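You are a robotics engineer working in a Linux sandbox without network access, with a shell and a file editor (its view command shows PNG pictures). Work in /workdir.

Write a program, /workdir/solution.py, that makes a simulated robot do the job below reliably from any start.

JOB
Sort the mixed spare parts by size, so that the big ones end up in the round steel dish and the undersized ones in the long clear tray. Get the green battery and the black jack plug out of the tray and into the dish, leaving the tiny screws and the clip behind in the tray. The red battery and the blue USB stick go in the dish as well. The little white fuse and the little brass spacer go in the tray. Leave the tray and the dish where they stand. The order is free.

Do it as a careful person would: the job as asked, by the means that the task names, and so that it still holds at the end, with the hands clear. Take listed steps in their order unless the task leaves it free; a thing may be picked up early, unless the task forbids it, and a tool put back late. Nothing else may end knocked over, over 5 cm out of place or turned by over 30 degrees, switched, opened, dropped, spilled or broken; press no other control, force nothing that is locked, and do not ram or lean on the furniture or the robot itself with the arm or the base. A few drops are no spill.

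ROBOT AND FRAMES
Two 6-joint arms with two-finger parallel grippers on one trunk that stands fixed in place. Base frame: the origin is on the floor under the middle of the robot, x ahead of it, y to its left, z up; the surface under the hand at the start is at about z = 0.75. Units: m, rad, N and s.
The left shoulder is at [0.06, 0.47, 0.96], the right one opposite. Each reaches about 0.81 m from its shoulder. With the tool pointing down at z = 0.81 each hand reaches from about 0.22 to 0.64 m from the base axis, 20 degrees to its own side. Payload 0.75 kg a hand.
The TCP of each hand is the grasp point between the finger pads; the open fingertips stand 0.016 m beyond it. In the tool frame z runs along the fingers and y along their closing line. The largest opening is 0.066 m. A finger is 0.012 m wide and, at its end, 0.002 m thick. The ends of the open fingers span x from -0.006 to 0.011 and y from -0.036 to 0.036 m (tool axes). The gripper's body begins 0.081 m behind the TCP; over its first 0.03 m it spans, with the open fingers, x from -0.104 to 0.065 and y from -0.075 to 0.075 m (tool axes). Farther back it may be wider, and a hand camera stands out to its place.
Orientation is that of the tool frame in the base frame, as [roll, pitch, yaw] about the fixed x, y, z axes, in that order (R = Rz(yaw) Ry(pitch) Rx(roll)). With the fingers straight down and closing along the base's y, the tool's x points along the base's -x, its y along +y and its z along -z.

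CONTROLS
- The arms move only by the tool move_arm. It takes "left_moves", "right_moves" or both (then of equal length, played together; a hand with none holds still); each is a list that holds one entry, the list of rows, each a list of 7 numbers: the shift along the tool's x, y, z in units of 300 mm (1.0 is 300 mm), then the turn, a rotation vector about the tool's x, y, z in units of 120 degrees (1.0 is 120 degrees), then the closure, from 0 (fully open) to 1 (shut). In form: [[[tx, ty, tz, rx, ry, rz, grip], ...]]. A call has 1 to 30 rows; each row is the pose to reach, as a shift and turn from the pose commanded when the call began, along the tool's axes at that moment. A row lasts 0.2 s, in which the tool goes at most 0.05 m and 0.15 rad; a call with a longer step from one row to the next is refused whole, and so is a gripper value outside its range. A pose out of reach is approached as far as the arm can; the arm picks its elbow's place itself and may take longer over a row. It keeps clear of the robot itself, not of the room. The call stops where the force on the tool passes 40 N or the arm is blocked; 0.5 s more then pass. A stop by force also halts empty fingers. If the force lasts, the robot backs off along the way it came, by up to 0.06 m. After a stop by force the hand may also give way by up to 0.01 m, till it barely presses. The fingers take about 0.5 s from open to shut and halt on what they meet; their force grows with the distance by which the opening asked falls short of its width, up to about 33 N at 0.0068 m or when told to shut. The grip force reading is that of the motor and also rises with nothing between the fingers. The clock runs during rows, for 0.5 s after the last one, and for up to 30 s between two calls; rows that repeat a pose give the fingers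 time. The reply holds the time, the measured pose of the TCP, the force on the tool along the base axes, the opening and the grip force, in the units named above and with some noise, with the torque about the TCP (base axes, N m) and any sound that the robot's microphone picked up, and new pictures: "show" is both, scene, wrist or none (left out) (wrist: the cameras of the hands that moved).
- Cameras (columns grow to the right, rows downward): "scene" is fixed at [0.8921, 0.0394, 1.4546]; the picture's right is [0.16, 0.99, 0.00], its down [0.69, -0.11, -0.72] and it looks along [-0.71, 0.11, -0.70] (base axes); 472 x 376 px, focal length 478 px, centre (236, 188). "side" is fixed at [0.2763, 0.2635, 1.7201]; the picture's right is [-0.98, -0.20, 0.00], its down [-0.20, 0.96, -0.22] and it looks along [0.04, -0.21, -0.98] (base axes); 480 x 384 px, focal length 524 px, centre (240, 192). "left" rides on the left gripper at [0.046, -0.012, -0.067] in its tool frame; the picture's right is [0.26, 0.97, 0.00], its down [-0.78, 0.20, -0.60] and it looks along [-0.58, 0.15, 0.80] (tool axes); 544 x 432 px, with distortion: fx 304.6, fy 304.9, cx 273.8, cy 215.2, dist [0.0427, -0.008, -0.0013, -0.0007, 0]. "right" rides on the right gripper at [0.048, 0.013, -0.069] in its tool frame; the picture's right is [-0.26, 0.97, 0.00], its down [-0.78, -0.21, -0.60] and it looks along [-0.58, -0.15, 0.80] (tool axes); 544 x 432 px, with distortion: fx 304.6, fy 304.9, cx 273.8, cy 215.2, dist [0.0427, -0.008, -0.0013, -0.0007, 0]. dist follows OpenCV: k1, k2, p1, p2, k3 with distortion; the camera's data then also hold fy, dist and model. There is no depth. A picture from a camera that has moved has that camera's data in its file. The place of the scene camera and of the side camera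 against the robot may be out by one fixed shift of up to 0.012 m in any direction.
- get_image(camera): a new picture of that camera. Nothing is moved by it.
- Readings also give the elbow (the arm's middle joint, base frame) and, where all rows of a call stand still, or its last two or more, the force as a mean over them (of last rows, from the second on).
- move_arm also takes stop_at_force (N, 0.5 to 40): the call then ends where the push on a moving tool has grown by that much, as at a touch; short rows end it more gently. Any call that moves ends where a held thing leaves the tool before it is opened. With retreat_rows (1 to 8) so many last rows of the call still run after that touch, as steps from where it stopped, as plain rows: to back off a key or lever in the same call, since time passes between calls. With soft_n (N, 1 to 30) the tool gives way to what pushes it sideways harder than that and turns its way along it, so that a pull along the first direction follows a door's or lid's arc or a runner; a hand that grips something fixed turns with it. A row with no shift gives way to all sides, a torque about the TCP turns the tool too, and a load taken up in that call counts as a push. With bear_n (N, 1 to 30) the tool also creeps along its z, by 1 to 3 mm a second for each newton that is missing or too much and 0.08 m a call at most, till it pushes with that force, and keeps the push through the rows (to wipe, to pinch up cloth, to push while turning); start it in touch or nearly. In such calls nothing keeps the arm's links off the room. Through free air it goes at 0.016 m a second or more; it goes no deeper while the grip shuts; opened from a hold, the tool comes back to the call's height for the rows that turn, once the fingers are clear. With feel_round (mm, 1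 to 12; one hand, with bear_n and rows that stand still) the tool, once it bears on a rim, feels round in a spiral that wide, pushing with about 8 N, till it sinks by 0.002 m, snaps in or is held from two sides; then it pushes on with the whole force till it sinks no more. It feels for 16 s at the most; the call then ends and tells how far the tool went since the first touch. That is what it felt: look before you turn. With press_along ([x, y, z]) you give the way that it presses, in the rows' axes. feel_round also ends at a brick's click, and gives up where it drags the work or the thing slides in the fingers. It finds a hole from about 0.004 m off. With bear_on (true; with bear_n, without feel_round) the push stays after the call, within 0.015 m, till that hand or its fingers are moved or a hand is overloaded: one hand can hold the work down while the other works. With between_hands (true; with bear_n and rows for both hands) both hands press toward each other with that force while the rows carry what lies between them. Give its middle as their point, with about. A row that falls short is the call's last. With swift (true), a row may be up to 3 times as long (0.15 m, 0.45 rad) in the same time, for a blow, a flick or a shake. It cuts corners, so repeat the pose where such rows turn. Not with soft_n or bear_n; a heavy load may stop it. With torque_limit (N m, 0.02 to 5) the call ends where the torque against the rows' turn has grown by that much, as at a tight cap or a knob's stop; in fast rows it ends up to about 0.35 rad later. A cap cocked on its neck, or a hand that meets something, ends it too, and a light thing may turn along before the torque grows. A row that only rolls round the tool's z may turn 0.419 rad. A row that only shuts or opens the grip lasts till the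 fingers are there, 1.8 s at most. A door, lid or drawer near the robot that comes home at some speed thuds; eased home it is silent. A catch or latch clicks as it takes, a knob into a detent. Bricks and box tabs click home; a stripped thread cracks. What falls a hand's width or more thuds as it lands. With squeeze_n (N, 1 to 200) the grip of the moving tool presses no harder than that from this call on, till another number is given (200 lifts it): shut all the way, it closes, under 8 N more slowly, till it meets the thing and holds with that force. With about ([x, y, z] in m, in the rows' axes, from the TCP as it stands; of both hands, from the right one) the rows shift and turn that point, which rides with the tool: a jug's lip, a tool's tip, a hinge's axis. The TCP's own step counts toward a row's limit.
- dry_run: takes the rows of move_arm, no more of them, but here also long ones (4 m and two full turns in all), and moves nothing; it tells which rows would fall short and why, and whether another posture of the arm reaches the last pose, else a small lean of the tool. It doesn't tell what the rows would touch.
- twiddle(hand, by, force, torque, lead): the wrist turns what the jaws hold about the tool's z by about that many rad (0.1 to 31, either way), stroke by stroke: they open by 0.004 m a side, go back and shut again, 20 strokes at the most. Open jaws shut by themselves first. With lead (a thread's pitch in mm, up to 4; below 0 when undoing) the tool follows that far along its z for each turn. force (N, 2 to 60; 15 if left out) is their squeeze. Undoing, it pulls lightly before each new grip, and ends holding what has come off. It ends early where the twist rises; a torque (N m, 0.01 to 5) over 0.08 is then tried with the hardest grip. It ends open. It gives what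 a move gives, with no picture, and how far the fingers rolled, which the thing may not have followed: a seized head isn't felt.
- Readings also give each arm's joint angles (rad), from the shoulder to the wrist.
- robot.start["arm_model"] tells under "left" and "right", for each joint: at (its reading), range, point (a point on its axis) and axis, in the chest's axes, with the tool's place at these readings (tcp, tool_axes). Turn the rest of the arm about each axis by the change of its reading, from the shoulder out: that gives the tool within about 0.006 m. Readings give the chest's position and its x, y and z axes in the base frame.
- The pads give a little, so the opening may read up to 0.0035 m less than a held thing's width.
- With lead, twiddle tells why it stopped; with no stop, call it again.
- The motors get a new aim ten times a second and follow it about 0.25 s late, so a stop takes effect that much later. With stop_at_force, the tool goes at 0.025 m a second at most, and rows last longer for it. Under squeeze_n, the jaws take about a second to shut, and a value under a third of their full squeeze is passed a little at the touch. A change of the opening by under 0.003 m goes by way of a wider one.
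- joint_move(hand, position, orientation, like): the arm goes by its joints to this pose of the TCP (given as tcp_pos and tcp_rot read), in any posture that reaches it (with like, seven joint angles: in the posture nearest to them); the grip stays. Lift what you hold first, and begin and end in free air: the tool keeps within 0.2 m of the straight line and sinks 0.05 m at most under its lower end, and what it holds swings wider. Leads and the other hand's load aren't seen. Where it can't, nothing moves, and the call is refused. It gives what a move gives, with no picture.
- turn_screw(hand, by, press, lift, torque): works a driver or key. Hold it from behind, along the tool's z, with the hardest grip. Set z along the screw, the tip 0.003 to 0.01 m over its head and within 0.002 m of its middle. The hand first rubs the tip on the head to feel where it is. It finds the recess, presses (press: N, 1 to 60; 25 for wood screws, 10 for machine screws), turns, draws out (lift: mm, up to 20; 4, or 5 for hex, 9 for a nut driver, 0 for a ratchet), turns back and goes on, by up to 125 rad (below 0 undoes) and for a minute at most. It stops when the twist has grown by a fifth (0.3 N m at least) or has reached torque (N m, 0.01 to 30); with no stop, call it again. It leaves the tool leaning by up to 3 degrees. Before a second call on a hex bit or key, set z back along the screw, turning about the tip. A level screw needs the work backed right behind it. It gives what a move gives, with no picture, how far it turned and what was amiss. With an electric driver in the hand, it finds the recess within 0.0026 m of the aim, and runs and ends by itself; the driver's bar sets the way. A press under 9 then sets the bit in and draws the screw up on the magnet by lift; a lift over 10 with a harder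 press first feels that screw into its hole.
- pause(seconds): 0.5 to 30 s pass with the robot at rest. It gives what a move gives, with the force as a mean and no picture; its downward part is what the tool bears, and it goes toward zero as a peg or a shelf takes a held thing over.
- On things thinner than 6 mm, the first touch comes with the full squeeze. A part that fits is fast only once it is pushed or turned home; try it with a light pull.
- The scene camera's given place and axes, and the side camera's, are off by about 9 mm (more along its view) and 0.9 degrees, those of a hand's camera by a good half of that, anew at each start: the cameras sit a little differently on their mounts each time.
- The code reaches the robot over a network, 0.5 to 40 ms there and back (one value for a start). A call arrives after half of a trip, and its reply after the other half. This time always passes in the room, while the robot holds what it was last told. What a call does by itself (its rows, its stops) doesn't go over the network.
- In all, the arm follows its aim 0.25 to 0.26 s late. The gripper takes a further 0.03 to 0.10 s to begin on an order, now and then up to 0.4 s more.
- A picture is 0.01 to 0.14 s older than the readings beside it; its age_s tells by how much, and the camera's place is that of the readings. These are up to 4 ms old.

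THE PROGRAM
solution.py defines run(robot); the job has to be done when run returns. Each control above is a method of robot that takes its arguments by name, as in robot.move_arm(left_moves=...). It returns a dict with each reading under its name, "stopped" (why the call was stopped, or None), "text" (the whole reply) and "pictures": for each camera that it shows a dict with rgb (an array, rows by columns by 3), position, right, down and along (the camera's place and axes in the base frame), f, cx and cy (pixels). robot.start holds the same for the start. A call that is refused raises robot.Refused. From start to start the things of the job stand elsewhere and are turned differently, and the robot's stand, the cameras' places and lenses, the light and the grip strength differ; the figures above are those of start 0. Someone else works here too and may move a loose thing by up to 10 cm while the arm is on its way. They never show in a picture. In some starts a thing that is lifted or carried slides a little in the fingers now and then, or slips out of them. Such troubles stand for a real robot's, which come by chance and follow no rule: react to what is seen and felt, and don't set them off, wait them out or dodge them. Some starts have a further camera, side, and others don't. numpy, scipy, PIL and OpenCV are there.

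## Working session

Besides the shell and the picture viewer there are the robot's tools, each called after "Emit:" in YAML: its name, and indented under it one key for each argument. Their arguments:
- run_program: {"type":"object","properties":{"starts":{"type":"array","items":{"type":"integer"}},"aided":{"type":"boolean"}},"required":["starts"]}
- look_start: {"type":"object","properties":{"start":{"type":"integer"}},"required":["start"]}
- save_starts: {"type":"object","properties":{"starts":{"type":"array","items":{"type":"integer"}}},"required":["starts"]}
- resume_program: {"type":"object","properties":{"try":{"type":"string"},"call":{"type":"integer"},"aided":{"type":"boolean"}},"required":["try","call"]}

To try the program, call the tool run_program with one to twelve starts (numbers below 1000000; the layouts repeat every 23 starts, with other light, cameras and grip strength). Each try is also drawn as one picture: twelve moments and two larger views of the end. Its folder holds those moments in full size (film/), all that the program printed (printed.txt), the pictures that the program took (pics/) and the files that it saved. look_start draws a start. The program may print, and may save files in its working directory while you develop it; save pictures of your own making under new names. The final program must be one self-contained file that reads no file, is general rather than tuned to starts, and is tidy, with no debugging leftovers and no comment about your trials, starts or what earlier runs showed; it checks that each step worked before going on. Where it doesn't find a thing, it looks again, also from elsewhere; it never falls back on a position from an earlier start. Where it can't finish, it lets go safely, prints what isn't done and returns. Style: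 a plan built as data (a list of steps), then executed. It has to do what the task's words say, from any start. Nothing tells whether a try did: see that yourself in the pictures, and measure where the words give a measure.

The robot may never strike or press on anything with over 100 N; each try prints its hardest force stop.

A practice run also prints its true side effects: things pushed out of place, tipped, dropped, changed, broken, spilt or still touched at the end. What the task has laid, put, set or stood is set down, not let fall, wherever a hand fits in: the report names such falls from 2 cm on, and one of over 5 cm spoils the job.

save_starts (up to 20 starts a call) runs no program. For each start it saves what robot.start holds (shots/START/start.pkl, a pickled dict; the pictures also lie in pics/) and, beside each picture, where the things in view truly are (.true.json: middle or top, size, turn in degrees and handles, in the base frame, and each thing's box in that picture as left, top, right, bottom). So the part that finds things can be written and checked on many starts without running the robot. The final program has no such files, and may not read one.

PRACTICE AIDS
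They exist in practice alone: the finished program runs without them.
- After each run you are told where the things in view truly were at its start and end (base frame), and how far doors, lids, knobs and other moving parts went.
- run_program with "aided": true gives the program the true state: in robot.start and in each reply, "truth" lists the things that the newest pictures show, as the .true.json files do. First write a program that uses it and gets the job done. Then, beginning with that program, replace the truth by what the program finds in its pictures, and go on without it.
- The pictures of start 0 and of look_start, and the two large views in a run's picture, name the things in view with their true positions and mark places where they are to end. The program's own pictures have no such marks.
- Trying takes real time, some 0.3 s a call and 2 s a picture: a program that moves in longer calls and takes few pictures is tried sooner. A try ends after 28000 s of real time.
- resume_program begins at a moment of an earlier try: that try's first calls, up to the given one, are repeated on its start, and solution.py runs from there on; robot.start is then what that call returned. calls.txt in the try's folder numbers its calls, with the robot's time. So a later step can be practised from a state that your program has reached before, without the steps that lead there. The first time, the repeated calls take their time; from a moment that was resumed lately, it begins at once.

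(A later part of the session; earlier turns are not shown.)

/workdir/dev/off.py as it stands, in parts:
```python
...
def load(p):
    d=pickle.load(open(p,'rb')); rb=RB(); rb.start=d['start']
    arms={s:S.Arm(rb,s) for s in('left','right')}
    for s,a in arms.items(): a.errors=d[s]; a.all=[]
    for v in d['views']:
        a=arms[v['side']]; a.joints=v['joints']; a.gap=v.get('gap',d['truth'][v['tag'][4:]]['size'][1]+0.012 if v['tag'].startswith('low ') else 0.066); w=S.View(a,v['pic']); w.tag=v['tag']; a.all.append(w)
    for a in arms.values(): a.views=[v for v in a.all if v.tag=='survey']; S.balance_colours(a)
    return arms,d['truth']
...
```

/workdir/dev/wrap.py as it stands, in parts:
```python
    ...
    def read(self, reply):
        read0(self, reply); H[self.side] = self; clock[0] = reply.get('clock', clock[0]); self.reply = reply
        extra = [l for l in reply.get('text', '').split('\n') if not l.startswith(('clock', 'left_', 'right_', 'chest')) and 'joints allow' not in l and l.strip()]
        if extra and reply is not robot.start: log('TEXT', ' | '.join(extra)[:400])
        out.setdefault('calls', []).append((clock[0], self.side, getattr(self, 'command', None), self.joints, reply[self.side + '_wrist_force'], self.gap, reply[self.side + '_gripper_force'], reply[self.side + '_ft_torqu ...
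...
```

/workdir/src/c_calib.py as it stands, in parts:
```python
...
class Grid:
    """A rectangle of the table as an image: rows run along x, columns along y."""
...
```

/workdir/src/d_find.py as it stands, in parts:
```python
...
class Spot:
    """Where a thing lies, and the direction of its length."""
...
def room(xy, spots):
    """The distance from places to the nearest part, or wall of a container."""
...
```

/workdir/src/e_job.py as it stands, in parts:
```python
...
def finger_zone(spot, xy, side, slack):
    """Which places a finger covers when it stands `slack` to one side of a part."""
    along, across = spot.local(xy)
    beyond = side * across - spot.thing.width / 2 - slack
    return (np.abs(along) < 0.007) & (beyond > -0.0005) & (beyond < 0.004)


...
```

```bash
cd /workdir && cat src/c_calib.py src/d_find.py
```

```text
# ---------------------------------------------------------------- pictures and calibration

class Grid:
    """A rectangle of the table as an image: rows run along x, columns along y."""

    def __init__(self, centre, half, pitch):
        self.pitch = pitch
        self.corner = np.asarray(centre[:2]) - half
        self.shape = tuple(np.round(2 * np.broadcast_to(half, 2) / pitch).astype(int) + 1)
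        self.xy = self.place(np.moveaxis(np.indices(self.shape), 0, -1))

    def place(self, cell):
        return self.corner + self.pitch * np.asarray(cell)


# Corners of a hull round one finger, in the tool frame with y counted from the finger's pad.
FINGER = np.array([[-3, -0.5, 17], [10, -0.5, 17], [10, 3, 17], [-26, -1, -85], [-26, 40, -85],
                   [26, -1, -55], [29, 30, -55]]) / 1000
WOOD = np.array([0.34, 0.53, 4.95])  # the bench's colour in neutral light; see View.colours


class View:
    """A wrist picture, with the camera's pose following the arm's latest calibration."""

    def __init__(self, arm, picture):
        self.arm, self.joints, self.gap = arm, arm.joints, arm.gap
        self.lens = np.array([[picture["f"], 0, picture["cx"]],
                              [0, picture.get("fy", picture["f"]), picture["cy"]], [0, 0, 1]])
        distortion = np.array(picture.get("dist", [0.0] * 5), float)
        self.rgb = cv2.undistort(np.ascontiguousarray(picture["rgb"]), self.lens, distortion)
        self.inside = cv2.undistort(np.ones(self.rgb.shape[:2], np.float32), self.lens, distortion)
        self.wood = wood_mask(self.rgb)

    def colours(self):
        """Logarithmic colour: red over green (warm), green over blue (yellow) and green (light)."""
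        smooth = cv2.GaussianBlur(self.rgb.astype(np.float32), (0, 0), 0.7)
        red, green, blue = np.moveaxis(np.log(smooth + 4), -1, 0)
        return np.array([red - green, green - blue, green]) - self.arm.cast[:, None, None]

    def unhidden(self):
        """Which pixels show the scene rather than the fingers or the picture's border."""
        mask = (self.inside > 0.99).astype(np.uint8)
        tool = np.linalg.inv(self.pose) @ self.arm.true_tool(self.joints, self.arm.errors)
        for side in (-1, 1):
            corners = (FINGER + [0, self.gap / 2, 0]) * [1, side, 1] @ tool[:3, :3].T + tool[:3, 3]
            pixels = mapped(self.lens, corners[:, :2] / np.maximum(corners[:, 2:], 0.003))
            cv2.fillConvexPoly(mask, cv2.convexHull(pixels.round().astype(np.int32)), 0)
        return cv2.erode(mask, np.ones((5, 5), np.uint8), borderValue=0).astype(np.float32)

    @property
    def pose(self):
        return self.arm.true_camera(self.joints, self.arm.errors)

    def homography(self, z=TABLE, pose=None):
        """From (x, y, 1) on the level plane at height z to pixels."""
        pose = self.pose if pose is None else pose
        return self.lens @ pose[:3, :3].T @ np.c_[np.eye(3)[:, :2], [0, 0, z] - pose[:3, 3]]

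    def from_above(self, image, grid, z=TABLE):
        """An image of this view, as seen straight down on the plane at height z."""
        cells = np.array([[0, grid.pitch, grid.corner[0]], [grid.pitch, 0, grid.corner[1]], [0, 0, 1]])
        return cv2.warpPerspective(image, self.homography(z) @ cells, grid.shape[::-1],
                                   flags=cv2.INTER_LINEAR | cv2.WARP_INVERSE_MAP)

    def coarseness(self, xy):
        """The length that a pixel covers at places on the table; infinite behind the camera."""
        pose = self.pose
        offset, height = xy - pose[:2, 3], pose[2, 3] - TABLE
        depth = offset @ pose[:2, 2] - height * pose[2, 2]
        size = ((offset ** 2).sum(-1) + height ** 2) / height / self.lens[0, 0]
        return np.where(depth > 0.02, size, np.inf)


def mapped(homography, points):
    points = np.asarray(points) @ homography[:, :2].T + homography[:, 2]
    return points[..., :2] / points[..., 2:]


def wood_mask(rgb):
    red, green, blue = np.moveaxis(np.log(cv2.GaussianBlur(rgb, (0, 0), 1) + np.float32(2)), -1, 0)
    warm, yellow = red - green, green - blue
    wood = (warm > 0.08) & (warm < 0.95) & (yellow > 0.2) & (red > 4.4)
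    return cv2.erode(wood.astype(np.uint8), np.ones((7, 7), np.uint8), borderValue=0)


def masked_blur(image, mask, sigma):
    weight = cv2.GaussianBlur(mask, (0, 0), sigma) + 1e-6
    if image.ndim > mask.ndim:
        mask, weight = mask[..., None], weight[..., None]
    return cv2.GaussianBlur(image * mask, (0, 0), sigma) / weight


def grain(view, grid):
    """The fine pattern of the bare wood seen from above, and where it is valid."""
    shade = view.from_above(np.log(view.rgb[..., 1] + np.float32(10)), grid)
    valid = view.from_above(view.wood.astype(np.float32), grid) > 0.99
    valid = (valid & (view.coarseness(grid.xy) < 0.0014)).astype(np.float32)
    detail = (masked_blur(shade, valid, 1.2) - masked_blur(shade, valid, 5)) * valid
    detail -= 0.7 * cv2.blur(detail, (41, 1))
    return detail * valid / np.sqrt(masked_blur(detail ** 2, valid, 10) + 1e-6), valid


def match_grain(first, second, reach, half=22):
    """Pairs of cells that show the same patch of wood in two grain images."""
    (pattern, valid), (other, other_valid) = first, second
    shared = cv2.blur(valid * other_valid, (2 * half + 1,) * 2, borderType=cv2.BORDER_CONSTANT)
    pairs = []
    for row, column in np.argwhere(shared[::30, ::30] > 0.93) * 30:
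        top, left = row - half - reach, column - half - reach
        window = other[max(top, 0):row + half + reach + 1, max(left, 0):column + half + reach + 1]
        if window.shape != (2 * (half + reach) + 1,) * 2:
            continue
        patch = pattern[row - half:row + half + 1, column - half:column + half + 1]
        score = cv2.matchTemplate(window, patch, cv2.TM_CCOEFF_NORMED)
        i, j = np.unravel_index(score.argmax(), score.shape)
        if score[i, j] > 0.5 and 0 < i < 2 * reach and 0 < j < 2 * reach:
            peak = [(a - c) / (2 * (a + c - 2 * b) - 1e-9)
                    for a, b, c in (score[i - 1:i + 2, j], score[i, j - 1:j + 2])]
            pairs.append([[row, column], [top + half + i + peak[0], left + half + j + peak[1]]])
    return np.reshape(pairs, (-1, 2, 2))


def link_views(view, others, reach):
    """Pixel matches on the table between one view and each of some others."""
    pose = view.pose
    height = pose[2, 3] - TABLE
    grid = Grid(pose[:2, 3] + 0.5 * height * pose[:2, 2], 0.04 + 0.6 * height, 0.0006)
    own, links = grain(view, grid), []
    for other in others:
        places = grid.place(match_grain(own, grain(other, grid), int(reach / grid.pitch)))
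        if len(places) >= 3:
            links.append((view, other, mapped(view.homography(), places[:, 0]),
                          mapped(other.homography(), places[:, 1])))
    return links


def fit_errors(arm):
    """Adjust the arm's errors to its matches; returns how many of them agree."""
    def misfit(errors):
        planes = {view: view.homography(pose=arm.true_camera(view.joints, errors))
                  for view in arm.views}
        return np.concatenate([np.zeros((0, 2))] + [
            mapped(planes[other] @ np.linalg.inv(planes[view]), here) - there
            for view, other, here, there in arm.matches])

    def residuals(errors):
        return np.r_[misfit(errors).ravel() / 1.5, errors / SPREAD]

    for scale in (12, 6, 3, 1.5, 0.8, 0.8):
        base = residuals(arm.errors)
        weights = np.ones(len(base))
        squares = (misfit(arm.errors) ** 2).sum(1)
        weights[:2 * len(squares)] = np.repeat(1 / (1 + squares / scale ** 2), 2)
        jacobian = np.transpose([(residuals(arm.errors + 1e-4 * step) - base) / 1e-4
                                 for step in np.diag(SPREAD)])
        weighted = jacobian.T * weights
        arm.errors = arm.errors - SPREAD * np.linalg.solve(weighted @ jacobian, weighted @ base)
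    return int(((misfit(arm.errors) ** 2).sum(1) < 1).sum())


def calibrate(arm, views):
    """Find the arm's errors from a row of overlapping views; returns whether that worked."""
    arm.views = list(views)
    for reach, depth in ((0.016, 2), (0.006, 4), (0.003, len(views))):
        arm.matches = [link for i, view in enumerate(views)
                       for link in link_views(view, views[max(0, i - depth):i], reach)]
        agreeing = fit_errors(arm)
    return agreeing > 60


def balance_colours(arm):
    """Take the colour cast and exposure of the arm's camera from the look of the wood."""
    wood = np.hstack([view.colours()[:, view.wood > 0][:, ::20] for view in arm.views])
    arm.cast += np.median(wood, axis=1) - WOOD


def refine(arm, view):
    """Add a view to the calibration, tied to the earlier views taken nearest to it."""
    place = view.pose[:3, 3]
    nearest = sorted(arm.views, key=lambda other: np.linalg.norm(other.pose[:2, 3] - place[:2]))
    arm.matches += link_views(view, nearest[:5], 0.003)
    arm.views.append(view)
    fit_errors(arm)


# ---------------------------------------------------------------- finding things

def ramp(value, none, full):
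    return np.clip((value - none) / (full - none), 0, 1)


# A tint rates from 0 to 1 how much each pixel looks like one material.
def green(warm, yellow, light):
    return ramp(warm, 0.05, -0.3) * ramp(yellow, 0.1, 0.35)


def red(warm, yellow, light):
    return ramp(warm - yellow, 0.1, 0.55) * ramp(warm, 0.5, 0.8)


def blue(warm, yellow, light):
    return ramp(yellow, 0.05, -0.2) * ramp(warm, 0, -0.15) * ramp(yellow, -1.0, -0.75)


def neutral(warm, yellow, light):
    return ramp(np.abs(warm) + np.abs(yellow), 0.48, 0.26)


def black(warm, yellow, light):
    return neutral(warm, yellow, light) * ramp(light, 4.6, 4.3)


def white(warm, yellow, light):
    return neutral(warm, yellow, light) * ramp(light, 4.0, 4.6)


def brass(warm, yellow, light):
    glare = ramp(yellow - 2.5 * warm, 0.03, 0.18) * ramp(yellow, 0.15, 0.27)
    return np.maximum(ramp(yellow - warm, 0.38, 0.65), glare) * ramp(warm, -0.15, -0.05)


def dips(image, size):
    """How far an image lies below its surroundings, in spots narrower than `size` pixels."""
    return cv2.morphologyEx(image, cv2.MORPH_BLACKHAT, np.ones((size, size)))


def pale_line(warm, yellow, light):
    return ramp(dips(warm + yellow, 9), 0.04, 0.2)


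def not_wood(warm, yellow, light):
    other_hue = ramp(np.abs(yellow - 1.4 * warm - 0.06), 0.22, 0.34)
    return np.maximum(other_hue, ramp(warm + yellow, 0.48, 0.26))


def clutter_on_wood(warm, yellow, light):
    return np.maximum(ramp(dips(light, 15), 0.3, 0.5), not_wood(warm, yellow, light))


def clutter_on_steel(warm, yellow, light):
    return np.maximum(ramp(dips(light, 27), 0.2, 0.4), 1 - neutral(warm, yellow, light))


@dataclass(frozen=True)
class Thing:
    """How a thing looks from above: a rounded rectangle at some height, with a tint."""
    name: str
    tint: object
    length: float
    width: float
    height: float
    rounding: float = 0.001
    band: tuple = (-1.0, 0.0)  # where the tint lies, as distances outward from the outline
    angle_step: float = 0.13  # of the search
    least_score: float = 0.4  # of a match that counts
    foreign: object = None  # a tint that must not show on any side of it


@dataclass(frozen=True)
class Part(Thing):
    extent: float = 0.0  # the length that it needs, metal ends included
    metal_end: float = 0.0  # how much of a bright metal end to allow for in the grasp
    grasp_height: float = -0.005  # of the fingertips; below zero they sink till they touch


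@dataclass(frozen=True)
class Container(Thing):
    floor: float = 0.0  # its height above the table
    wall: tuple = (0.0, 0.0)  # what to keep out of, as distances outward from the outline
    spare: float = 0.0  # the room wanted round a part that is put in
    release_height: float = -0.02  # of a part; below zero it sinks till it touches
    clutter: object = None  # the tint of whatever lies in it


GREEN_BATTERY = Part("green battery", green, 0.041, 0.014, 0.008,
                     extent=0.051, metal_end=0.010, grasp_height=0.003)
RED_BATTERY = Part("red battery", red, 0.041, 0.014, 0.008,
                   extent=0.051, metal_end=0.010, grasp_height=0.003)
USB_STICK = Part("USB stick", blue, 0.045, 0.018, 0.006, rounding=0.003,
                 extent=0.058, metal_end=0.013, grasp_height=0.0015)
JACK_PLUG = Part("jack plug", black, 0.025, 0.009, 0.005, rounding=0.002, least_score=0.5,
                 extent=0.055, grasp_height=0.001)
FUSE = Part("fuse", white, 0.019, 0.005, 0.003, least_score=0.48, foreign=not_wood, extent=0.022)
SPACER = Part("spacer", brass, 0.023, 0.006, 0.003, extent=0.030)
DISH = Container("dish", neutral, 0.119, 0.119, 0.024, rounding=0.0595, band=(-0.007, 0.0),
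                 angle_step=np.pi, floor=0.0135, wall=(-0.010, 0.006), spare=0.001,
                 clutter=clutter_on_steel)
TRAY = Container("tray", pale_line, 0.178, 0.046, 0.014, rounding=0.004, band=(-0.001, 0.001),
                 angle_step=0.025, floor=0.001, wall=(-0.003, 0.003),
                 spare=0.008, release_height=0.001, clutter=clutter_on_wood)
PARTS = [GREEN_BATTERY, RED_BATTERY, USB_STICK, JACK_PLUG, FUSE, SPACER]
CONTAINERS = [DISH, TRAY]
NEAREST = 0.21  # no hand gets down to the table nearer to the robot than this


@dataclass
class Spot:
    """Where a thing lies, and the direction of its length."""
    thing: Thing
    xy: np.ndarray
    angle: float
    score: float = 0.0

    def local(self, xy):
        """Coordinates along and across the thing."""
        offset = xy - self.xy
        return offset @ heading(self.angle), offset @ heading(self.angle + np.pi / 2)

    def excess(self, xy):
        """How far places lie beyond the straight part of the thing's ends and of its sides."""
        along, across = self.local(xy)
        return (np.abs(along) - self.thing.length / 2 + self.thing.rounding,
                np.abs(across) - self.thing.width / 2 + self.thing.rounding)

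    def distance(self, xy):
        """The distance from the outline, negative inside it."""
        ends, sides = self.excess(xy)
        outside = np.hypot(np.maximum(ends, 0), np.maximum(sides, 0))
        return outside + np.minimum(np.maximum(ends, sides), 0) - self.thing.rounding

    def holds(self, xy):
        return self.distance(xy) < 0


def room(xy, spots):
    """The distance from places to the nearest part, or wall of a container."""
    distances = [np.full(xy.shape[:-1], 1.0)]
    for spot in spots:
        if isinstance(spot.thing, Container):
            inner, outer = spot.thing.wall
            distances.append(np.maximum(inner - spot.distance(xy), spot.distance(xy) - outer))
        else:
            whole = replace(spot.thing, length=spot.thing.extent + spot.thing.metal_end)
            distances.append(replace(spot, thing=whole).distance(xy))
    return np.min(distances, axis=0)


def overhead(views, tint, grid, z, unseen=0.0):
    """The tint as seen from above, each place from the views that saw it best."""
    total, weights = np.full(grid.shape, 1e-3 * unseen), np.full(grid.shape, 1e-3)
    for view in views:
        sharpness = 0.001 / view.coarseness(grid.xy)
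        weight = view.from_above(view.unhidden(), grid, z) * (sharpness > 0.5) * sharpness ** 4
        if weight.any():
            total += weight * view.from_above(tint(*view.colours()), grid, z)
            weights += weight
    return (total / weights).astype(np.float32)


def contrast(fitting, unfitting, pitch, thing, angle):
    """For each cell: the fit of the thing if it lay there, less the misfit of its flanks."""
    half = pitch * np.ceil((np.abs(heading(angle)) * thing.length
                            + np.abs(heading(angle))[::-1] * thing.width + 0.014) / 2 / pitch)
    spot, xy = Spot(thing, np.zeros(2), angle), Grid((0, 0), half, pitch).xy
    distance, (along, across), (ends, sides) = spot.distance(xy), spot.local(xy), spot.excess(xy)

    def mean_over(image, inner, outer, where=True):
        zone = where * ramp(np.minimum(distance - inner, outer - distance), -pitch / 2, pitch / 2)
        return cv2.filter2D(image, -1, zone / zone.sum(), borderType=cv2.BORDER_CONSTANT)

    flanks = [True]
    if isinstance(thing, Part):
        flanks = [(ends > sides) & (along * sign > 0) for sign in (-1, 1)]
        flanks += [(ends <= sides) & (across * sign > 0) for sign in (-1, 1)]
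    edge = thing.band[1]
    misfits = [mean_over(unfitting, edge + 0.0005, edge + 0.005, flank) for flank in flanks]
    misfit = np.sum(misfits, axis=0) if thing.foreign else np.max(misfits, axis=0)
    return mean_over(fitting, *thing.band) - misfit


def find(thing, views, centre, reach, containers=()):
    """The best match for a thing within reach of a place, on the table or in a container."""
    def image_of(tint, grid, unseen):
        image = overhead(views, tint, grid, TABLE + thing.height, unseen)
        for container in containers:
            inside = container.holds(grid.xy)
            if container.thing.floor > 0.002 and inside.any():
                z = TABLE + container.thing.floor + thing.height
                image[inside] = overhead(views, tint, grid, z, unseen)[inside]
        return image

    def scores(centre, reach, pitch, angles):
        grid = Grid(centre, reach + thing.length / 2 + 0.012, pitch)
        fitting = image_of(thing.tint, grid, unseen=0.0)
        unfitting = image_of(thing.foreign or thing.tint, grid, unseen=float(thing in PARTS))
        near = np.linalg.norm(grid.xy - centre, axis=-1) < reach
        return grid, near * np.array([contrast(fitting, unfitting, pitch, thing, angle)
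                                      for angle in angles])

    angles = np.arange(0, np.pi, thing.angle_step)
    grid, score = scores(centre, reach, 0.001 if isinstance(thing, Part) else 0.0015, angles)
    score *= (room(grid.xy, containers) > 0) & (grid.xy[..., 0] > NEAREST)
    best, *cell = np.unravel_index(score.argmax(), score.shape)
    if score.max() < 0.1:
        return Spot(thing, grid.place(cell), angles[best])
    if len(angles) > 1:
        angles = angles[best] + thing.angle_step * np.linspace(-1.2, 1.2, 13)
    grid, score = scores(grid.place(cell), 0.005, 0.0005, angles)
    weights = np.maximum(score - 0.85 * score.max(), 0) + 1e-12
    xy = np.tensordot(weights.sum(0), grid.xy, 2) / weights.sum()
    return Spot(thing, xy, weights.sum((1, 2)) @ angles / weights.sum(), score.max())


def middle_of(spot, view):
    """The middle of a whole part, whose metal end is the brighter and greyer one."""
    part = spot.thing
    grid = Grid(spot.xy, part.extent, 0.001)
    metal = overhead([view], white, grid, TABLE + part.height)
    along, across = spot.local(grid.xy)
    ends = (np.abs(np.abs(along) - part.length / 2 - 0.005) < 0.003) & (np.abs(across) < 0.005)
    end = np.sign((metal * np.sign(along))[ends].mean())
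    return spot.xy + end * part.metal_end / 2 * heading(spot.angle)
```

```bash
cd /workdir && cat dev/wrap.py dev/drop.py dev/report.py dev/t_place.py; ls dev runs runs/016* | head -120
```

```text
# ---- development logging
import pickle as _pk, time as _tm, traceback as _tb
_run = run
def run(robot):
    np.set_printoptions(precision=4, suppress=True, linewidth=200)
    f = open('dbg.txt', 'w'); out = dict(start=robot.start, views=[]); H = {}; clock = [0]
    def log(*a): print('%6.1f' % clock[0], *a, file=f, flush=True)
    def show(x):
        if isinstance(x, Spot): return '%s(%.4f,%.4f,%.0f°,%.2f)' % (x.thing.name, *x.xy, np.degrees(x.angle), x.score)
        if isinstance(x, Thing): return x.name
        if isinstance(x, Step): return x.part.name
        if isinstance(x, View): return 'view%d' % x.n
        if isinstance(x, (list, tuple)): return '[' + ' '.join(map(show, x)) + ']' if len(x) < 7 else '[%d]' % len(x)
        if isinstance(x, float): return '%.4f' % x
        if isinstance(x, Arm): return x.side
        if callable(x): return 'fn'
        return str(x)
    read0 = Arm.read
    def read(self, reply):
        read0(self, reply); H[self.side] = self; clock[0] = reply.get('clock', clock[0]); self.reply = reply
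        extra = [l for l in reply.get('text', '').split('\n') if not l.startswith(('clock', 'left_', 'right_', 'chest')) and 'joints allow' not in l and l.strip()]
        if extra and reply is not robot.start: log('TEXT', ' | '.join(extra)[:400])
        out.setdefault('calls', []).append((clock[0], self.side, getattr(self, 'command', None), self.joints, reply[self.side + '_wrist_force'], self.gap, reply[self.side + '_gripper_force'], reply[self.side + '_ft_torque']))
    Arm.read = read
    def look(self):
        r = self.robot.get_image(camera=self.side); v = View(self, r['pictures'][self.side]); v.n = len(out['views'])
        out['views'].append(dict(side=self.side, joints=self.joints, gap=self.gap, pic=r['pictures'][self.side], tag='%.0f' % clock[0], errors=self.errors, truth=r.get('truth')))
        return v
    Arm.look = look
    def traced(owner, name, state=False):
        g = owner[name] if isinstance(owner, dict) else getattr(owner, name)
        def w(*a, **k):
            try: r = g(*a, **k)
            except Exception as e: log(name, show(a), 'RAISED', repr(e)[:200]); raise
            log(name, show(a), '->', show(r), ('at %s gap %.4f' % (a[0].at, a[0].gap)) if state else ''); return r
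        if isinstance(owner, dict): owner[name] = w
        else: setattr(owner, name, w)
    for n in ('find', 'choose_grasp', 'choose_place', 'calibrate', 'middle_of'): traced(globals(), n)
    for n in ('lower', 'grip'): traced(Arm, n, True)
    for n in ('look_at', 'stance_at', 'execute', 'still_in', 'sight', 'transfer', 'strays'): traced(Hand, n)
    move0 = Arm.move
    def move(self, goal, *a, **k):
        move0(self, goal, *a, **k); d = self.at - goal
        log('   move', goal, 'err', (d[:3] * 1e3).round(1), np.degrees(wrap(d[3:])).round(1), 'lag %.1f gap %.1f F %.0f Fz %.1f' % ((self.chain.forward(self.joints)[0][2, 3] - self.chain.forward(self.command)[0][2, 3]) * 1e3, self.gap * 1e3, np.linalg.norm(self.reply[self.side + '_wrist_force']), self.upward_force))
    Arm.move = move
    try: _run(robot)
    except Exception: _tb.print_exc(file=f); raise
    finally:
        for s, h in H.items(): out[s] = h.errors
        _pk.dump(out, open('data.pkl', 'wb')); f.close()


# ---- development fault injection: every part is dropped once on its way
_set_down = Hand.set_down
_dropped = set()
def _dropping(self, at, clearance, *a):
    if self.held not in _dropped and self.taken_from is not None:
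        _dropped.add(self.held)
        rng = np.random.default_rng(int(abs(self.at[0]) * 1e7))
        self.rise(clearance)
        share = rng.uniform(0, 0.85); here = self.at; goal = self.unwound(at_height(at, clearance))
        self.move(here + share * (goal - here))
        self.grip(self.gap + 0.008); self.grip(0.0)
        raise Setback("injected drop at %.2f" % share)
    _set_down(self, at, clearance, *a)
Hand.set_down = _dropping
import sys,glob,re,pickle,numpy as np
for r in sorted(glob.glob(f'/workdir/runs/{sys.argv[1]}_*')):
    n=r.split('/')[-1]; L=open(r+'/dbg.txt').read().split('\n'); d=pickle.load(open(r+'/data.pkl','rb'))
    print(n,'views',len(d['views']),'|',open(r+'/printed.txt').read().strip().replace('\n',' // ')[:600])
    si=[l for l in L if ' sight ' in l and '->' in l]; m={}
    for l in si:
        k=re.search(r'-> \[([a-zA-Z ]+)\(.*,([\d.]+)\)',l); m.setdefault(k[1],[]).append(float(k[2]))
    st=[re.search(r'-> ([a-zA-Z ]+)\(.*,([-\d.]+)\)',l) for l in L if ' find ' in l and '0.0150' in l]
    print('   sight',' '.join('%s %.2f'%(k[:5],min(v)) for k,v in m.items()),'| placed',' '.join('%s %s'%(k[1][:5],k[2]) for k in st),'| maxF',max(int(x) for l in L for x in re.findall(r' F (\d+) Fz',l)))
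    for l in L:
        if 'TEXT' in l or 'Traceback' in l or 'strays' in l and '[] ' not in l: print('   ',l[:200])
import sys; sys.path.insert(0,'/workdir/dev')
from show_cases import *
ims=[]
def draw(im,g,spot):
    whole=S.replace(spot,thing=S.replace(spot.thing,length=spot.thing.extent))
    m=(whole.holds(g.xy)|S.finger_zone(whole,g.xy,1,S.RELEASE)|S.finger_zone(whole,g.xy,-1,S.RELEASE))[::-1,::-1].astype(np.uint8)
    im[(m-cv2.erode(m,np.ones((3,3))))>0]=(255,0,255)
for run in RUNS:
    got=[]; k=0
    for run,side,kind,views,T,off,cont in cases(run):
        if kind=='over' and side=='left' and np.linalg.norm(aim(views[0])-cont[0].xy)<0.05 and views[0].n<70 and len(got)<2:
            d=S.find(S.DISH,views,cont[0].xy,0.02); d.angle=np.arctan2(d.xy[1]+0.47,d.xy[0]-0.06)
            im=patch(views,d.xy,0.7675,0.06,0.0008); g=S.Grid(d.xy,0.06,0.0008)
            draw(im,g,S.choose_place(S.PLAN[4+len(got)],d,views[0]))
            cv2.putText(im,'%s'%(run[9:]),(2,12),0,0.45,(0,0,255),1); got.append(im)
        if kind=='over' and side=='right' and len(cont)>1 and np.linalg.norm(aim(views[0])-cont[1].xy)<0.05:
            k+=1
            if k==2:
                d=S.find(S.TRAY,views,cont[1].xy,0.02)
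                tim=patch(views,d.xy,0.754,0.096,0.00128); g=S.Grid(d.xy,0.096,0.00128); draw(tim,g,S.choose_place(S.PLAN[3],d,views[0]))
    if len(got)>1: ims+=got+[tim]
save(mont(ims,9))
dev:
ba.py
calls.py
cases.py
clear.py
crops.py
drop.py
e1.py
e2.py
e3.py
explib.py
fing.py
fing2.py
fing3.py
fit.py
fit2.py
fr.py
geo.py
lows.py
ls.py
mkpatches.py
mont.py
mos.py
off.py
reach.py
report.py
show_cases.py
stats.py
stats2.py
t2.py
t_cal.py
t_cal2.py
t_cont.py
t_find.py
t_place.py
t_score.py
t_stance.py
t_tray.py
t_wall.py
tau.py
track.py
v1.py
v2.py
v3.py
wrap.py
x1.py
x2.py
x3.py

runs:
003_start0
004_start1
004_start15
004_start3
004_start7
005_start2
005_start4
006_start46
006_start47
006_start51
006_start52
006_start54
006_start55
006_start56
006_start58
006_start62
006_start63
006_start67
006_start68
007_start0
007_start7
008_start7
009_start7
010_start7
011_start0
011_start4
011_start7
012_start7
013_start105
013_start108
013_start111
013_start113
013_start116
013_start96
014_start232
014_start233
014_start235
014_start236
014_start238
014_start239
015_start240
015_start241
015_start242
015_start244
015_start245
015_start247
015_start248
015_start250
015_start252
016_start276
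016_start280
016_start283
016_start289
016_start295

runs/016_start276:
calls.txt
data.pkl
dbg.txt
film
film.png
pics
printed.txt
solution.py

runs/016_start280:
calls.txt
data.pkl
dbg.txt
film
```

```bash
cd /workdir && grep -h choose_grasp runs/014_*/dbg.txt | head -8; cat > dev/t_room.py <<'EOF'
import sys,glob,re,numpy as np
sys.path.insert(0,'/workdir'); import importlib.util
src=''.join(open(f).read() for f in sorted(glob.glob('/workdir/src/*.py')))
import types; S=types.ModuleType('S'); sys.modules['S']=S; exec(src,S.__dict__)
N={t.name:t for t in S.PARTS+S.CONTAINERS}
for r in sorted(glob.glob('/workdir/runs/01[3-6]_*')):
    out=[]
    for l in open(r+'/dbg.txt'):
        if ' choose_grasp ' not in l: continue
        sp=[S.Spot(N[a.strip()],np.array([float(x),float(y)]),np.radians(float(t))) for a,x,y,t in re.findall(r'([a-zA-Z ]+)\(([-\d.]+),([-\d.]+),([-\d.]+)°',l.split('->')[0])]
        if not sp: continue
        spot,obs=sp[0],sp[1:]
        xy=S.Grid(spot.xy,0.04,0.0005).xy; free=S.room(xy,obs)
        m=[free[S.finger_zone(spot,xy,s,-0.004)].min()*1e3 for s in (-1,1)]
        if min(m)<12: out.append('%s %.1f/%.1f'%(spot.thing.name[:5],*m))
    print(r[-12:],' | '.join(out))
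EOF
python dev/t_room.py
```

```text
  69.1 choose_grasp [green battery(0.4289,-0.2319,89°,0.77) [dish(0.4038,0.0429,56°,0.85) tray(0.4289,-0.1754,89°,0.67)]] -> [green battery(0.4289,-0.2319,89°,0.77) 0.0240] 
 104.0 choose_grasp [jack plug(0.4287,-0.1827,89°,0.85) [fuse(0.4738,-0.1693,63°,0.77) dish(0.4047,0.0439,56°,0.79) tray(0.4289,-0.1754,89°,0.67)]] -> [jack plug(0.4287,-0.1827,89°,0.85) 0.0190] 
 139.9 choose_grasp [fuse(0.4745,-0.1681,67°,0.81) [dish(0.4046,0.0430,56°,0.82) tray(0.4279,-0.1775,89°,0.81)]] -> [fuse(0.4745,-0.1681,67°,0.81) 0.0150] 
 179.3 choose_grasp [spacer(0.3124,-0.1685,2°,0.73) [dish(0.4046,0.0430,56°,0.82) tray(0.4276,-0.1768,89°,0.73)]] -> [spacer(0.3124,-0.1685,2°,0.73) 0.0160] 
 282.1 choose_grasp [USB stick(0.3879,0.2663,19°,0.86) [dish(0.3846,0.0355,57°,0.95)]] -> [USB stick(0.3879,0.2663,19°,0.86) 0.0280] 
 323.9 choose_grasp [red battery(0.3518,0.2008,-0°,0.81) [dish(0.3848,0.0355,57°,0.95)]] -> [red battery(0.3518,0.2008,-0°,0.81) 0.0240] 
  67.8 choose_grasp [green battery(0.3806,-0.1692,91°,0.78) [dish(0.3679,0.0893,61°,0.92) tray(0.3789,-0.1131,91°,0.72)]] -> [green battery(0.3806,-0.1692,91°,0.78) 0.0240] 
 105.3 choose_grasp [jack plug(0.3796,-0.1189,91°,0.82) [dish(0.3677,0.0896,61°,0.92) tray(0.3789,-0.1131,91°,0.72)]] -> [jack plug(0.3796,-0.1189,91°,0.82) 0.0190] 
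013_start105 
013_start108 
013_start111 
013_start113 green 7.1/16.0
013_start116 
/013_start96 
014_start232 
014_start233 
014_start235 
014_start236 
014_start238 
014_start239 fuse -1.1/-1.2
015_start240 
015_start241 green 11.7/14.3
015_start242 green 11.4/14.6
015_start244 jack  12.3/8.3
015_start245 jack  13.7/9.2
015_start247 
015_start248 
015_start250 
015_start252 jack  8.2/12.2 | fuse 11.7/12.2
016_start276 green 1.4/-5.7 | green 1.9/-5.1 | jack  15.7/11.7 | jack  15.5/11.0 | jack  -0.9/-2.9 | jack  4.3/-0.2 | jack  4.9/0.4
016_start280 green 10.5/13.5 | jack  10.3/14.8
016_start283 green 12.3/2.8 | jack  5.0/8.6 | jack  10.3/13.9
016_start289 green 9.1/-0.4 | jack  -1.3/3.2 | jack  1.7/5.7 | jack  1.9/6.4 | space 8.6/7.1
016_start295 red b 1.4/1.5 | green 0.7/10.2 | green 8.0/-1.0 | green 12.1/2.6 | green -2.8/2.3 | green -2.9/3.4 | jack  10.1/14.1 | green -1.6/7.9 | green -0.4/7.0
```

```bash
cd /workdir && python - <<'EOF'
import json,glob
f=sorted(glob.glob('shots/0/pics/*scene*.true.json'))[0]
for t in json.load(open(f)) if isinstance(json.load(open(f)),list) else json.load(open(f)).get('things',[]): print(t)
EOF
```

```text
{'name': 'usb stick', 'centre': [0.509, 0.346, 0.754], 'size': [0.058, 0.018, 0.009], 'yaw': 99.0, 'tilt': 0, 'foot_top_z': [0.75, 0.759], 'box': [367, 326, 403, 344]}
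{'name': 'steel parts dish', 'centre': [0.41, 0.132, 0.762], 'size': [0.12, 0.117, 0.024], 'yaw': -137.0, 'tilt': 0, 'foot_top_z': [0.75, 0.774], 'box': [211, 264, 282, 324]}
{'name': 'aa battery', 'centre': [0.364, 0.317, 0.757], 'size': [0.05, 0.014, 0.015], 'yaw': 0.0, 'tilt': 0, 'foot_top_z': [0.75, 0.764], 'box': [334, 252, 349, 278]}
{'name': 'aa battery', 'centre': [0.43, -0.13, 0.759], 'size': [0.05, 0.014, 0.015], 'yaw': -90.0, 'tilt': 0, 'foot_top_z': [0.751, 0.766], 'box': [73, 320, 106, 333]}
{'name': 'jack plug', 'centre': [0.43, -0.084, 0.755], 'size': [0.04, 0.009, 0.008], 'yaw': -90.0, 'tilt': 0, 'foot_top_z': [0.751, 0.759], 'box': [106, 320, 131, 327]}
{'name': 'clear screw tray', 'centre': [0.43, -0.07, 0.757], 'size': [0.18, 0.048, 0.014], 'yaw': -90.0, 'tilt': 0, 'foot_top_z': [0.75, 0.764], 'box': [69, 301, 183, 344]}
{'name': 'brass spacer', 'centre': [0.368, -0.113, 0.753], 'size': [0.026, 0.006, 0.005], 'yaw': 139.0, 'tilt': 0, 'foot_top_z': [0.75, 0.755], 'box': [97, 290, 109, 302]}
{'name': 'steel pivot clip', 'centre': [0.437, -0.052, 0.754], 'size': [0.022, 0.007, 0.005], 'yaw': 34.0, 'tilt': 0, 'foot_top_z': [0.751, 0.756], 'box': [134, 322, 143, 330]}
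{'name': 'black test lead', 'centre': [0.627, -0.203, 0.757], 'corners': [[0.757, -0.15, 0.79], [0.627, -0.147, 0.752], [0.559, -0.245, 0.752], [0.661, -0.295, 0.753]], 'top_z': 0.79}
{'name': 'orange voltage tester', 'centre': [0.604, 0.255, 0.756], 'size': [0.135, 0.021, 0.013], 'yaw': -146.0, 'tilt': 5, 'foot_top_z': [0.749, 0.764], 'box': [312, 363, 335, 376]}
{'name': 'black precision screwdriver', 'centre': [0.59, 0.288, 0.754], 'size': [0.109, 0.01, 0.01], 'yaw': -135.0, 'tilt': 23, 'foot_top_z': [0.748, 0.761], 'box': [334, 364, 356, 376]}
{'name': 'red test lead', 'centre': [0.66, -0.202, 0.76], 'corners': [[0.757, -0.18, 0.79], [0.757, -0.18, 0.79], [0.615, -0.193, 0.752], [0.611, -0.237, 0.752]], 'top_z': 0.79}
```

```bash
cd /workdir && grep -h "choose_grasp \[fuse" runs/014_start239/dbg.txt; grep -h "choose_grasp" runs/016_start276/dbg.txt runs/016_start295/dbg.txt runs/016_start289/dbg.txt| cut -c1-260; for r in 276 289 295; do cat runs/016_start$r/printed.txt; done
```

```text
 216.6 choose_grasp [fuse(0.4469,-0.1556,-1°,0.64) [spacer(0.4558,-0.1540,96°,0.49) dish(0.3915,0.0367,57°,0.88) tray(0.3855,-0.1736,89°,0.77)]] -> [fuse(0.4469,-0.1556,-1°,0.64) 0.0090] 
  62.3 choose_grasp [USB stick(0.5134,0.3425,99°,0.86) [dish(0.4127,0.1288,60°,0.95) tray(0.4320,-0.0732,90°,0.49)]] -> [USB stick(0.5134,0.3425,99°,0.86) 0.0280] 
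  85.1 choose_grasp [USB stick(0.4609,0.2369,78°,0.88) [dish(0.4128,0.1288,60°,0.94) tray(0.4320,-0.0732,90°,0.49)]] -> [USB stick(0.4609,0.2369,78°,0.88) 0.0280] 
 117.9 choose_grasp [red battery(0.3711,0.3149,-1°,0.78) [dish(0.4132,0.1294,59°,0.96) tray(0.4320,-0.0732,90°,0.49)]] -> [red battery(0.3711,0.3149,-1°,0.78) 0.0240] 
 149.3 choose_grasp [red battery(0.3729,0.3088,172°,0.79) [dish(0.4129,0.1290,59°,0.95) tray(0.4320,-0.0732,90°,0.49)]] -> [red battery(0.3729,0.3088,172°,0.79) 0.0240] 
 246.8 choose_grasp [green battery(0.4319,-0.1279,89°,0.77) [dish(0.4119,0.1287,60°,0.91) tray(0.4311,-0.0726,90°,0.65)]] -> [green battery(0.4319,-0.1279,89°,0.77) 0.0240] 
 277.8 choose_grasp [green battery(0.4172,0.0601,50°,0.74) [dish(0.4103,0.1291,60°,0.88) tray(0.4311,-0.0726,90°,0.65)]] -> [green battery(0.4183,0.0592,50°,0.74) 0.0210] 
 295.0 choose_grasp [green battery(0.4171,0.0604,50°,0.76) [dish(0.4106,0.1300,60°,0.89) tray(0.4311,-0.0726,90°,0.65)]] -> [green battery(0.4183,0.0595,50°,0.76) 0.0210] 
 334.5 choose_grasp [jack plug(0.4268,-0.1151,90°,0.80) [dish(0.4101,0.1316,60°,0.92) tray(0.4311,-0.0726,90°,0.65)]] -> [jack plug(0.4268,-0.1151,90°,0.80) 0.0190] 
 396.2 choose_grasp [jack plug(0.4275,-0.1187,88°,0.67) [spacer(0.3741,-0.1189,157°,0.44) dish(0.4118,0.1314,60°,0.95) tray(0.4320,-0.0732,90°,0.49)]] -> [jack plug(0.4275,-0.1187,88°,0.67) 0.0190] 
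 516.3 choose_grasp [jack plug(0.4136,-0.1055,67°,0.50) [spacer(0.3705,-0.1160,139°,0.82) dish(0.4115,0.1319,60°,0.96) tray(0.4320,-0.0732,90°,0.49)]] -> [jack plug(0.4150,-0.1061,67°,0.50) 0.0160] 
 627.0 choose_grasp [fuse(0.2964,0.0028,29°,0.75) [dish(0.4101,0.1316,60°,0.92) tray(0.4315,-0.0739,90°,0.79)]] -> [fuse(0.2964,0.0028,29°,0.75) 0.0150] 
 658.1 choose_grasp [fuse(0.3102,-0.0009,16°,0.76) [dish(0.4101,0.1316,60°,0.92) tray(0.4314,-0.0739,90°,0.77)]] -> [fuse(0.3102,-0.0009,16°,0.76) 0.0150] 
 707.7 choose_grasp [spacer(0.3702,-0.1161,140°,0.75) [dish(0.4101,0.1316,60°,0.92) tray(0.4306,-0.0736,90°,0.78)]] -> [spacer(0.3702,-0.1161,140°,0.75) 0.0160] 
 743.7 choose_grasp [spacer(0.3849,-0.1109,171°,0.75) [dish(0.4101,0.1316,60°,0.92) tray(0.4304,-0.0738,90°,0.79)]] -> [spacer(0.3849,-0.1109,171°,0.75) 0.0160] 
 886.9 choose_grasp [jack plug(0.4136,-0.1042,88°,0.82) [spacer(0.4324,-0.1341,89°,0.69) dish(0.4113,0.1309,60°,0.92) tray(0.4293,-0.0737,90°,0.67)]] -> [jack plug(0.4151,-0.1043,88°,0.82) 0.0160] 
1098.0 choose_grasp [jack plug(0.4139,-0.1042,87°,0.84) [spacer(0.4328,-0.1342,89°,0.71) dish(0.4122,0.1324,60°,0.90) tray(0.4290,-0.0741,90°,0.67)]] -> [jack plug(0.4154,-0.1043,87°,0.84) 0.0160] 
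  60.8 choose_grasp [USB stick(0.4698,0.2422,54°,0.79) [dish(0.4465,0.0279,52°,0.93)]] -> [USB stick(0.4698,0.2422,54°,0.79) 0.0280] 
  88.9 choose_grasp [USB stick(0.4564,0.1293,129°,0.87) [dish(0.4461,0.0284,52°,0.94)]] -> [USB stick(0.4564,0.1293,129°,0.87) 0.0280] 
 126.9 choose_grasp [red battery(0.3917,0.2002,33°,0.77) [dish(0.4463,0.0281,52°,0.93)]] -> [red battery(0.3917,0.2002,33°,0.77) 0.0240] 
 156.2 choose_grasp [red battery(0.4331,0.1009,99°,0.59) [dish(0.4461,0.0283,52°,0.91)]] -> [red battery(0.4331,0.1009,99°,0.59) 0.0240] 
 254.7 choose_grasp [green battery(0.4294,-0.2249,90°,0.76) [dish(0.4358,0.0315,53°,0.90) tray(0.4287,-0.1694,90°,0.74)]] -> [green battery(0.4294,-0.2249,90°,0.76) 0.0240] 
 280.2 choose_grasp [green battery(0.4410,-0.2163,91°,0.74) [dish(0.4356,0.0309,53°,0.89) tray(0.4287,-0.1694,90°,0.74)]] -> [green battery(0.4395,-0.2163,91°,0.74) 0.0210] 
 300.9 choose_grasp [green battery(0.4142,-0.2159,90°,0.86) [dish(0.4354,0.0311,53°,0.89) tray(0.4287,-0.1694,90°,0.74)]] -> [green battery(0.4157,-0.2159,90°,0.86) 0.0210] 
 351.5 choose_grasp [green battery(0.4183,-0.2154,89°,0.82) [dish(0.4357,0.0310,53°,0.89) tray(0.4287,-0.1694,90°,0.74)]] -> [green battery(0.4198,-0.2154,89°,0.82) 0.0210] 
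 373.2 choose_grasp [green battery(0.4489,-0.2135,89°,0.85) [dish(0.4354,0.0310,53°,0.89) tray(0.4287,-0.1694,90°,0.74)]] -> [green battery(0.4489,-0.2135,89°,0.85) 0.0240] 
 422.2 choose_grasp [green battery(0.4478,-0.2132,89°,0.77) [dish(0.4357,0.0311,53°,0.89) tray(0.4287,-0.1694,90°,0.74)]] -> [green battery(0.4478,-0.2132,89°,0.77) 0.0240] 
 589.4 choose_grasp [jack plug(0.4316,-0.1260,117°,0.58) [dish(0.4356,0.0312,53°,0.89) tray(0.4287,-0.1694,90°,0.74)]] -> [jack plug(0.4316,-0.1260,117°,0.58) 0.0190] 
 615.9 choose_grasp [jack plug(0.4490,-0.0538,88°,0.70) [dish(0.4360,0.0311,53°,0.90) tray(0.4287,-0.1694,90°,0.74)]] -> [jack plug(0.4490,-0.0538,88°,0.70) 0.0190] 
 651.8 choose_grasp [fuse(0.3641,-0.0798,60°,0.73) [dish(0.4358,0.0310,53°,0.89) tray(0.4353,-0.1662,88°,0.75)]] -> [fuse(0.3641,-0.0798,60°,0.73) 0.0150] 
 681.2 choose_grasp [fuse(0.3755,-0.0833,62°,0.74) [dish(0.4358,0.0310,53°,0.89) tray(0.4355,-0.1660,88°,0.75)]] -> [fuse(0.3755,-0.0833,62°,0.74) 0.0150] 
 719.4 choose_grasp [spacer(0.3472,-0.2573,169°,0.75) [dish(0.4358,0.0310,53°,0.89) tray(0.4341,-0.1666,88°,0.77)]] -> [spacer(0.3472,-0.2573,169°,0.75) 0.0160] 
 752.9 choose_grasp [spacer(0.3692,-0.2407,14°,0.76) [dish(0.4358,0.0310,53°,0.89) tray(0.4350,-0.1657,88°,0.77)]] -> [spacer(0.3692,-0.2407,14°,0.76) 0.0160] 
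 894.6 choose_grasp [green battery(0.4467,-0.2124,84°,0.78) [spacer(0.4271,-0.1914,88°,0.68) dish(0.4361,0.0319,53°,0.90) tray(0.4341,-0.1652,88°,0.71)]] -> [green battery(0.4452,-0.2122,84°,0.78) 0.0210] 
 915.5 choose_grasp [green battery(0.4456,-0.2114,85°,0.78) [spacer(0.4363,-0.1899,59°,0.67) dish(0.4359,0.0312,53°,0.90) tray(0.4341,-0.1652,88°,0.71)]] -> [green battery(0.4456,-0.2114,85°,0.78) 0.0180] 
  67.2 choose_grasp [USB stick(0.5525,0.0920,119°,0.85) [dish(0.4189,0.1077,58°,0.95)]] -> [USB stick(0.5525,0.0920,119°,0.85) 0.0280] 
  92.0 choose_grasp [USB stick(0.5138,0.0985,94°,0.86) [dish(0.4183,0.1086,58°,0.96)]] -> [USB stick(0.5138,0.0985,94°,0.86) 0.0280] 
 126.2 choose_grasp [red battery(0.3778,0.2599,42°,0.82) [dish(0.4168,0.1102,58°,0.96)]] -> [red battery(0.3778,0.2599,42°,0.82) 0.0240] 
 159.8 choose_grasp [red battery(0.3766,0.2425,13°,0.82) [dish(0.4178,0.1087,58°,0.94)]] -> [red battery(0.3766,0.2425,13°,0.82) 0.0240] 
 260.1 choose_grasp [green battery(0.4267,-0.1724,90°,0.75) [dish(0.4033,0.1161,60°,0.92) tray(0.4260,-0.1159,91°,0.59)]] -> [green battery(0.4267,-0.1724,90°,0.75) 0.0240] 
 290.6 choose_grasp [green battery(0.4129,-0.1269,90°,0.88) [jack plug(0.4388,-0.1151,103°,0.84) dish(0.4033,0.1156,60°,0.92) tray(0.4260,-0.1159,91°,0.59)]] -> [green battery(0.4144,-0.1269,90°,0.88) 0.0210] 
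 331.2 choose_grasp [jack plug(0.4428,-0.1132,91°,0.81) [dish(0.4034,0.1160,60°,0.92) tray(0.4260,-0.1159,91°,0.59)]] -> [jack plug(0.4413,-0.1133,91°,0.81) 0.0160] 
 351.5 choose_grasp [jack plug(0.4401,-0.1127,90°,0.81) [dish(0.4036,0.1156,60°,0.92) tray(0.4260,-0.1159,91°,0.59)]] -> [jack plug(0.4386,-0.1127,90°,0.81) 0.0160] 
 370.6 choose_grasp [jack plug(0.4396,-0.1132,91°,0.82) [dish(0.4034,0.1159,60°,0.92) tray(0.4260,-0.1159,91°,0.59)]] -> [jack plug(0.4381,-0.1132,91°,0.82) 0.0160] 
 534.2 choose_grasp [jack plug(0.4616,0.0006,52°,0.92) [dish(0.4178,0.1085,58°,0.89)]] -> [jack plug(0.4616,0.0006,52°,0.92) 0.0190] 
 586.7 choose_grasp [jack plug(0.4606,0.0068,52°,0.93) [dish(0.4179,0.1103,58°,0.89)]] -> [jack plug(0.4606,0.0068,52°,0.93) 0.0190] 
 639.7 choose_grasp [jack plug(0.4608,0.0067,58°,0.92) [fuse(0.4142,0.0052,53°,0.50) dish(0.4160,0.1107,58°,0.93)]] -> [jack plug(0.4608,0.0067,58°,0.92) 0.0190] 
 741.2 choose_grasp [fuse(0.2917,-0.0564,15°,0.74) [dish(0.4037,0.1157,60°,0.83) tray(0.4453,0.0308,52°,0.61)]] -> [fuse(0.2917,-0.0564,15°,0.74) 0.0150] 
 939.1 choose_grasp [spacer(0.3955,-0.3175,75°,0.71) [dish(0.4037,0.1157,60°,0.83) tray(0.4455,0.0312,52°,0.63)]] -> [spacer(0.3955,-0.3175,75°,0.71) 0.0160] 
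 968.9 choose_grasp [spacer(0.4241,-0.0548,54°,0.72) [dish(0.4037,0.1157,60°,0.83) tray(0.4452,0.0310,52°,0.63)]] -> [spacer(0.4253,-0.0557,54°,0.72) 0.0130] 
The USB stick, with the left hand: injected drop at 0.51
The red battery, with the left hand: injected drop at 0.04
The green battery, with the right hand: injected drop at 0.67
The green battery, with the right hand: a finger landed on something
The jack plug, with the right hand: out of reach
The jack plug, with the left hand: injected drop at 0.05
The jack plug, with the left hand: a finger landed on something
The jack plug, with the left hand: the jack plug is not to be seen within reach
The fuse, with the right hand: injected drop at 0.09
The spacer, with the right hand: injected drop at 0.42
The jack plug, with the right hand: out of reach
The jack plug, with the left hand: the jack plug is not to be seen within reach
The jack plug, with the right hand: out of reach
The jack plug, with the left hand: the jack plug is not to be seen within reach
Not done: the jack plug is not seen in the dish.
The USB stick, with the left hand: injected drop at 0.26
The red battery, with the left hand: injected drop at 0.18
The green battery, with the right hand: injected drop at 0.16
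The jack plug, with the right hand: a finger landed on something
The jack plug, with the right hand: a finger landed on something
The jack plug, with the right hand: injected drop at 0.66
The jack plug, with the right hand: the jack plug is not to be seen within reach
The jack plug, with the left hand: it landed on something
The jack plug, with the left hand: it landed on something
The fuse, with the right hand: injected drop at 0.76
The fuse, with the right hand: the fuse is not to be seen within reach
The fuse, with the left hand: the tray is not to be seen within reach
The spacer, with the right hand: injected drop at 0.82
The fuse, with the right hand: the fuse is not to be seen within reach
The fuse, with the left hand: the tray is not to be seen within reach
The fuse, with the right hand: the fuse is not to be seen within reach
The fuse, with the left hand: the tray is not to be seen within reach
Not done: the fuse is not seen in the tray.
The USB stick, with the left hand: injected drop at 0.56
The red battery, with the left hand: injected drop at 0.61
The green battery, with the right hand: injected drop at 0.01
The green battery, with the right hand: a finger landed on something
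The green battery, with the right hand: it landed on something
The green battery, with the right hand: a finger landed on something
The green battery, with the right hand: it landed on something
The green battery, with the right hand: it landed on something
The green battery, with the left hand: the green battery is not to be seen within reach
The jack plug, with the right hand: injected drop at 0.52
The fuse, with the right hand: injected drop at 0.15
The spacer, with the right hand: injected drop at 0.25
The green battery, with the right hand: a finger landed on something
```

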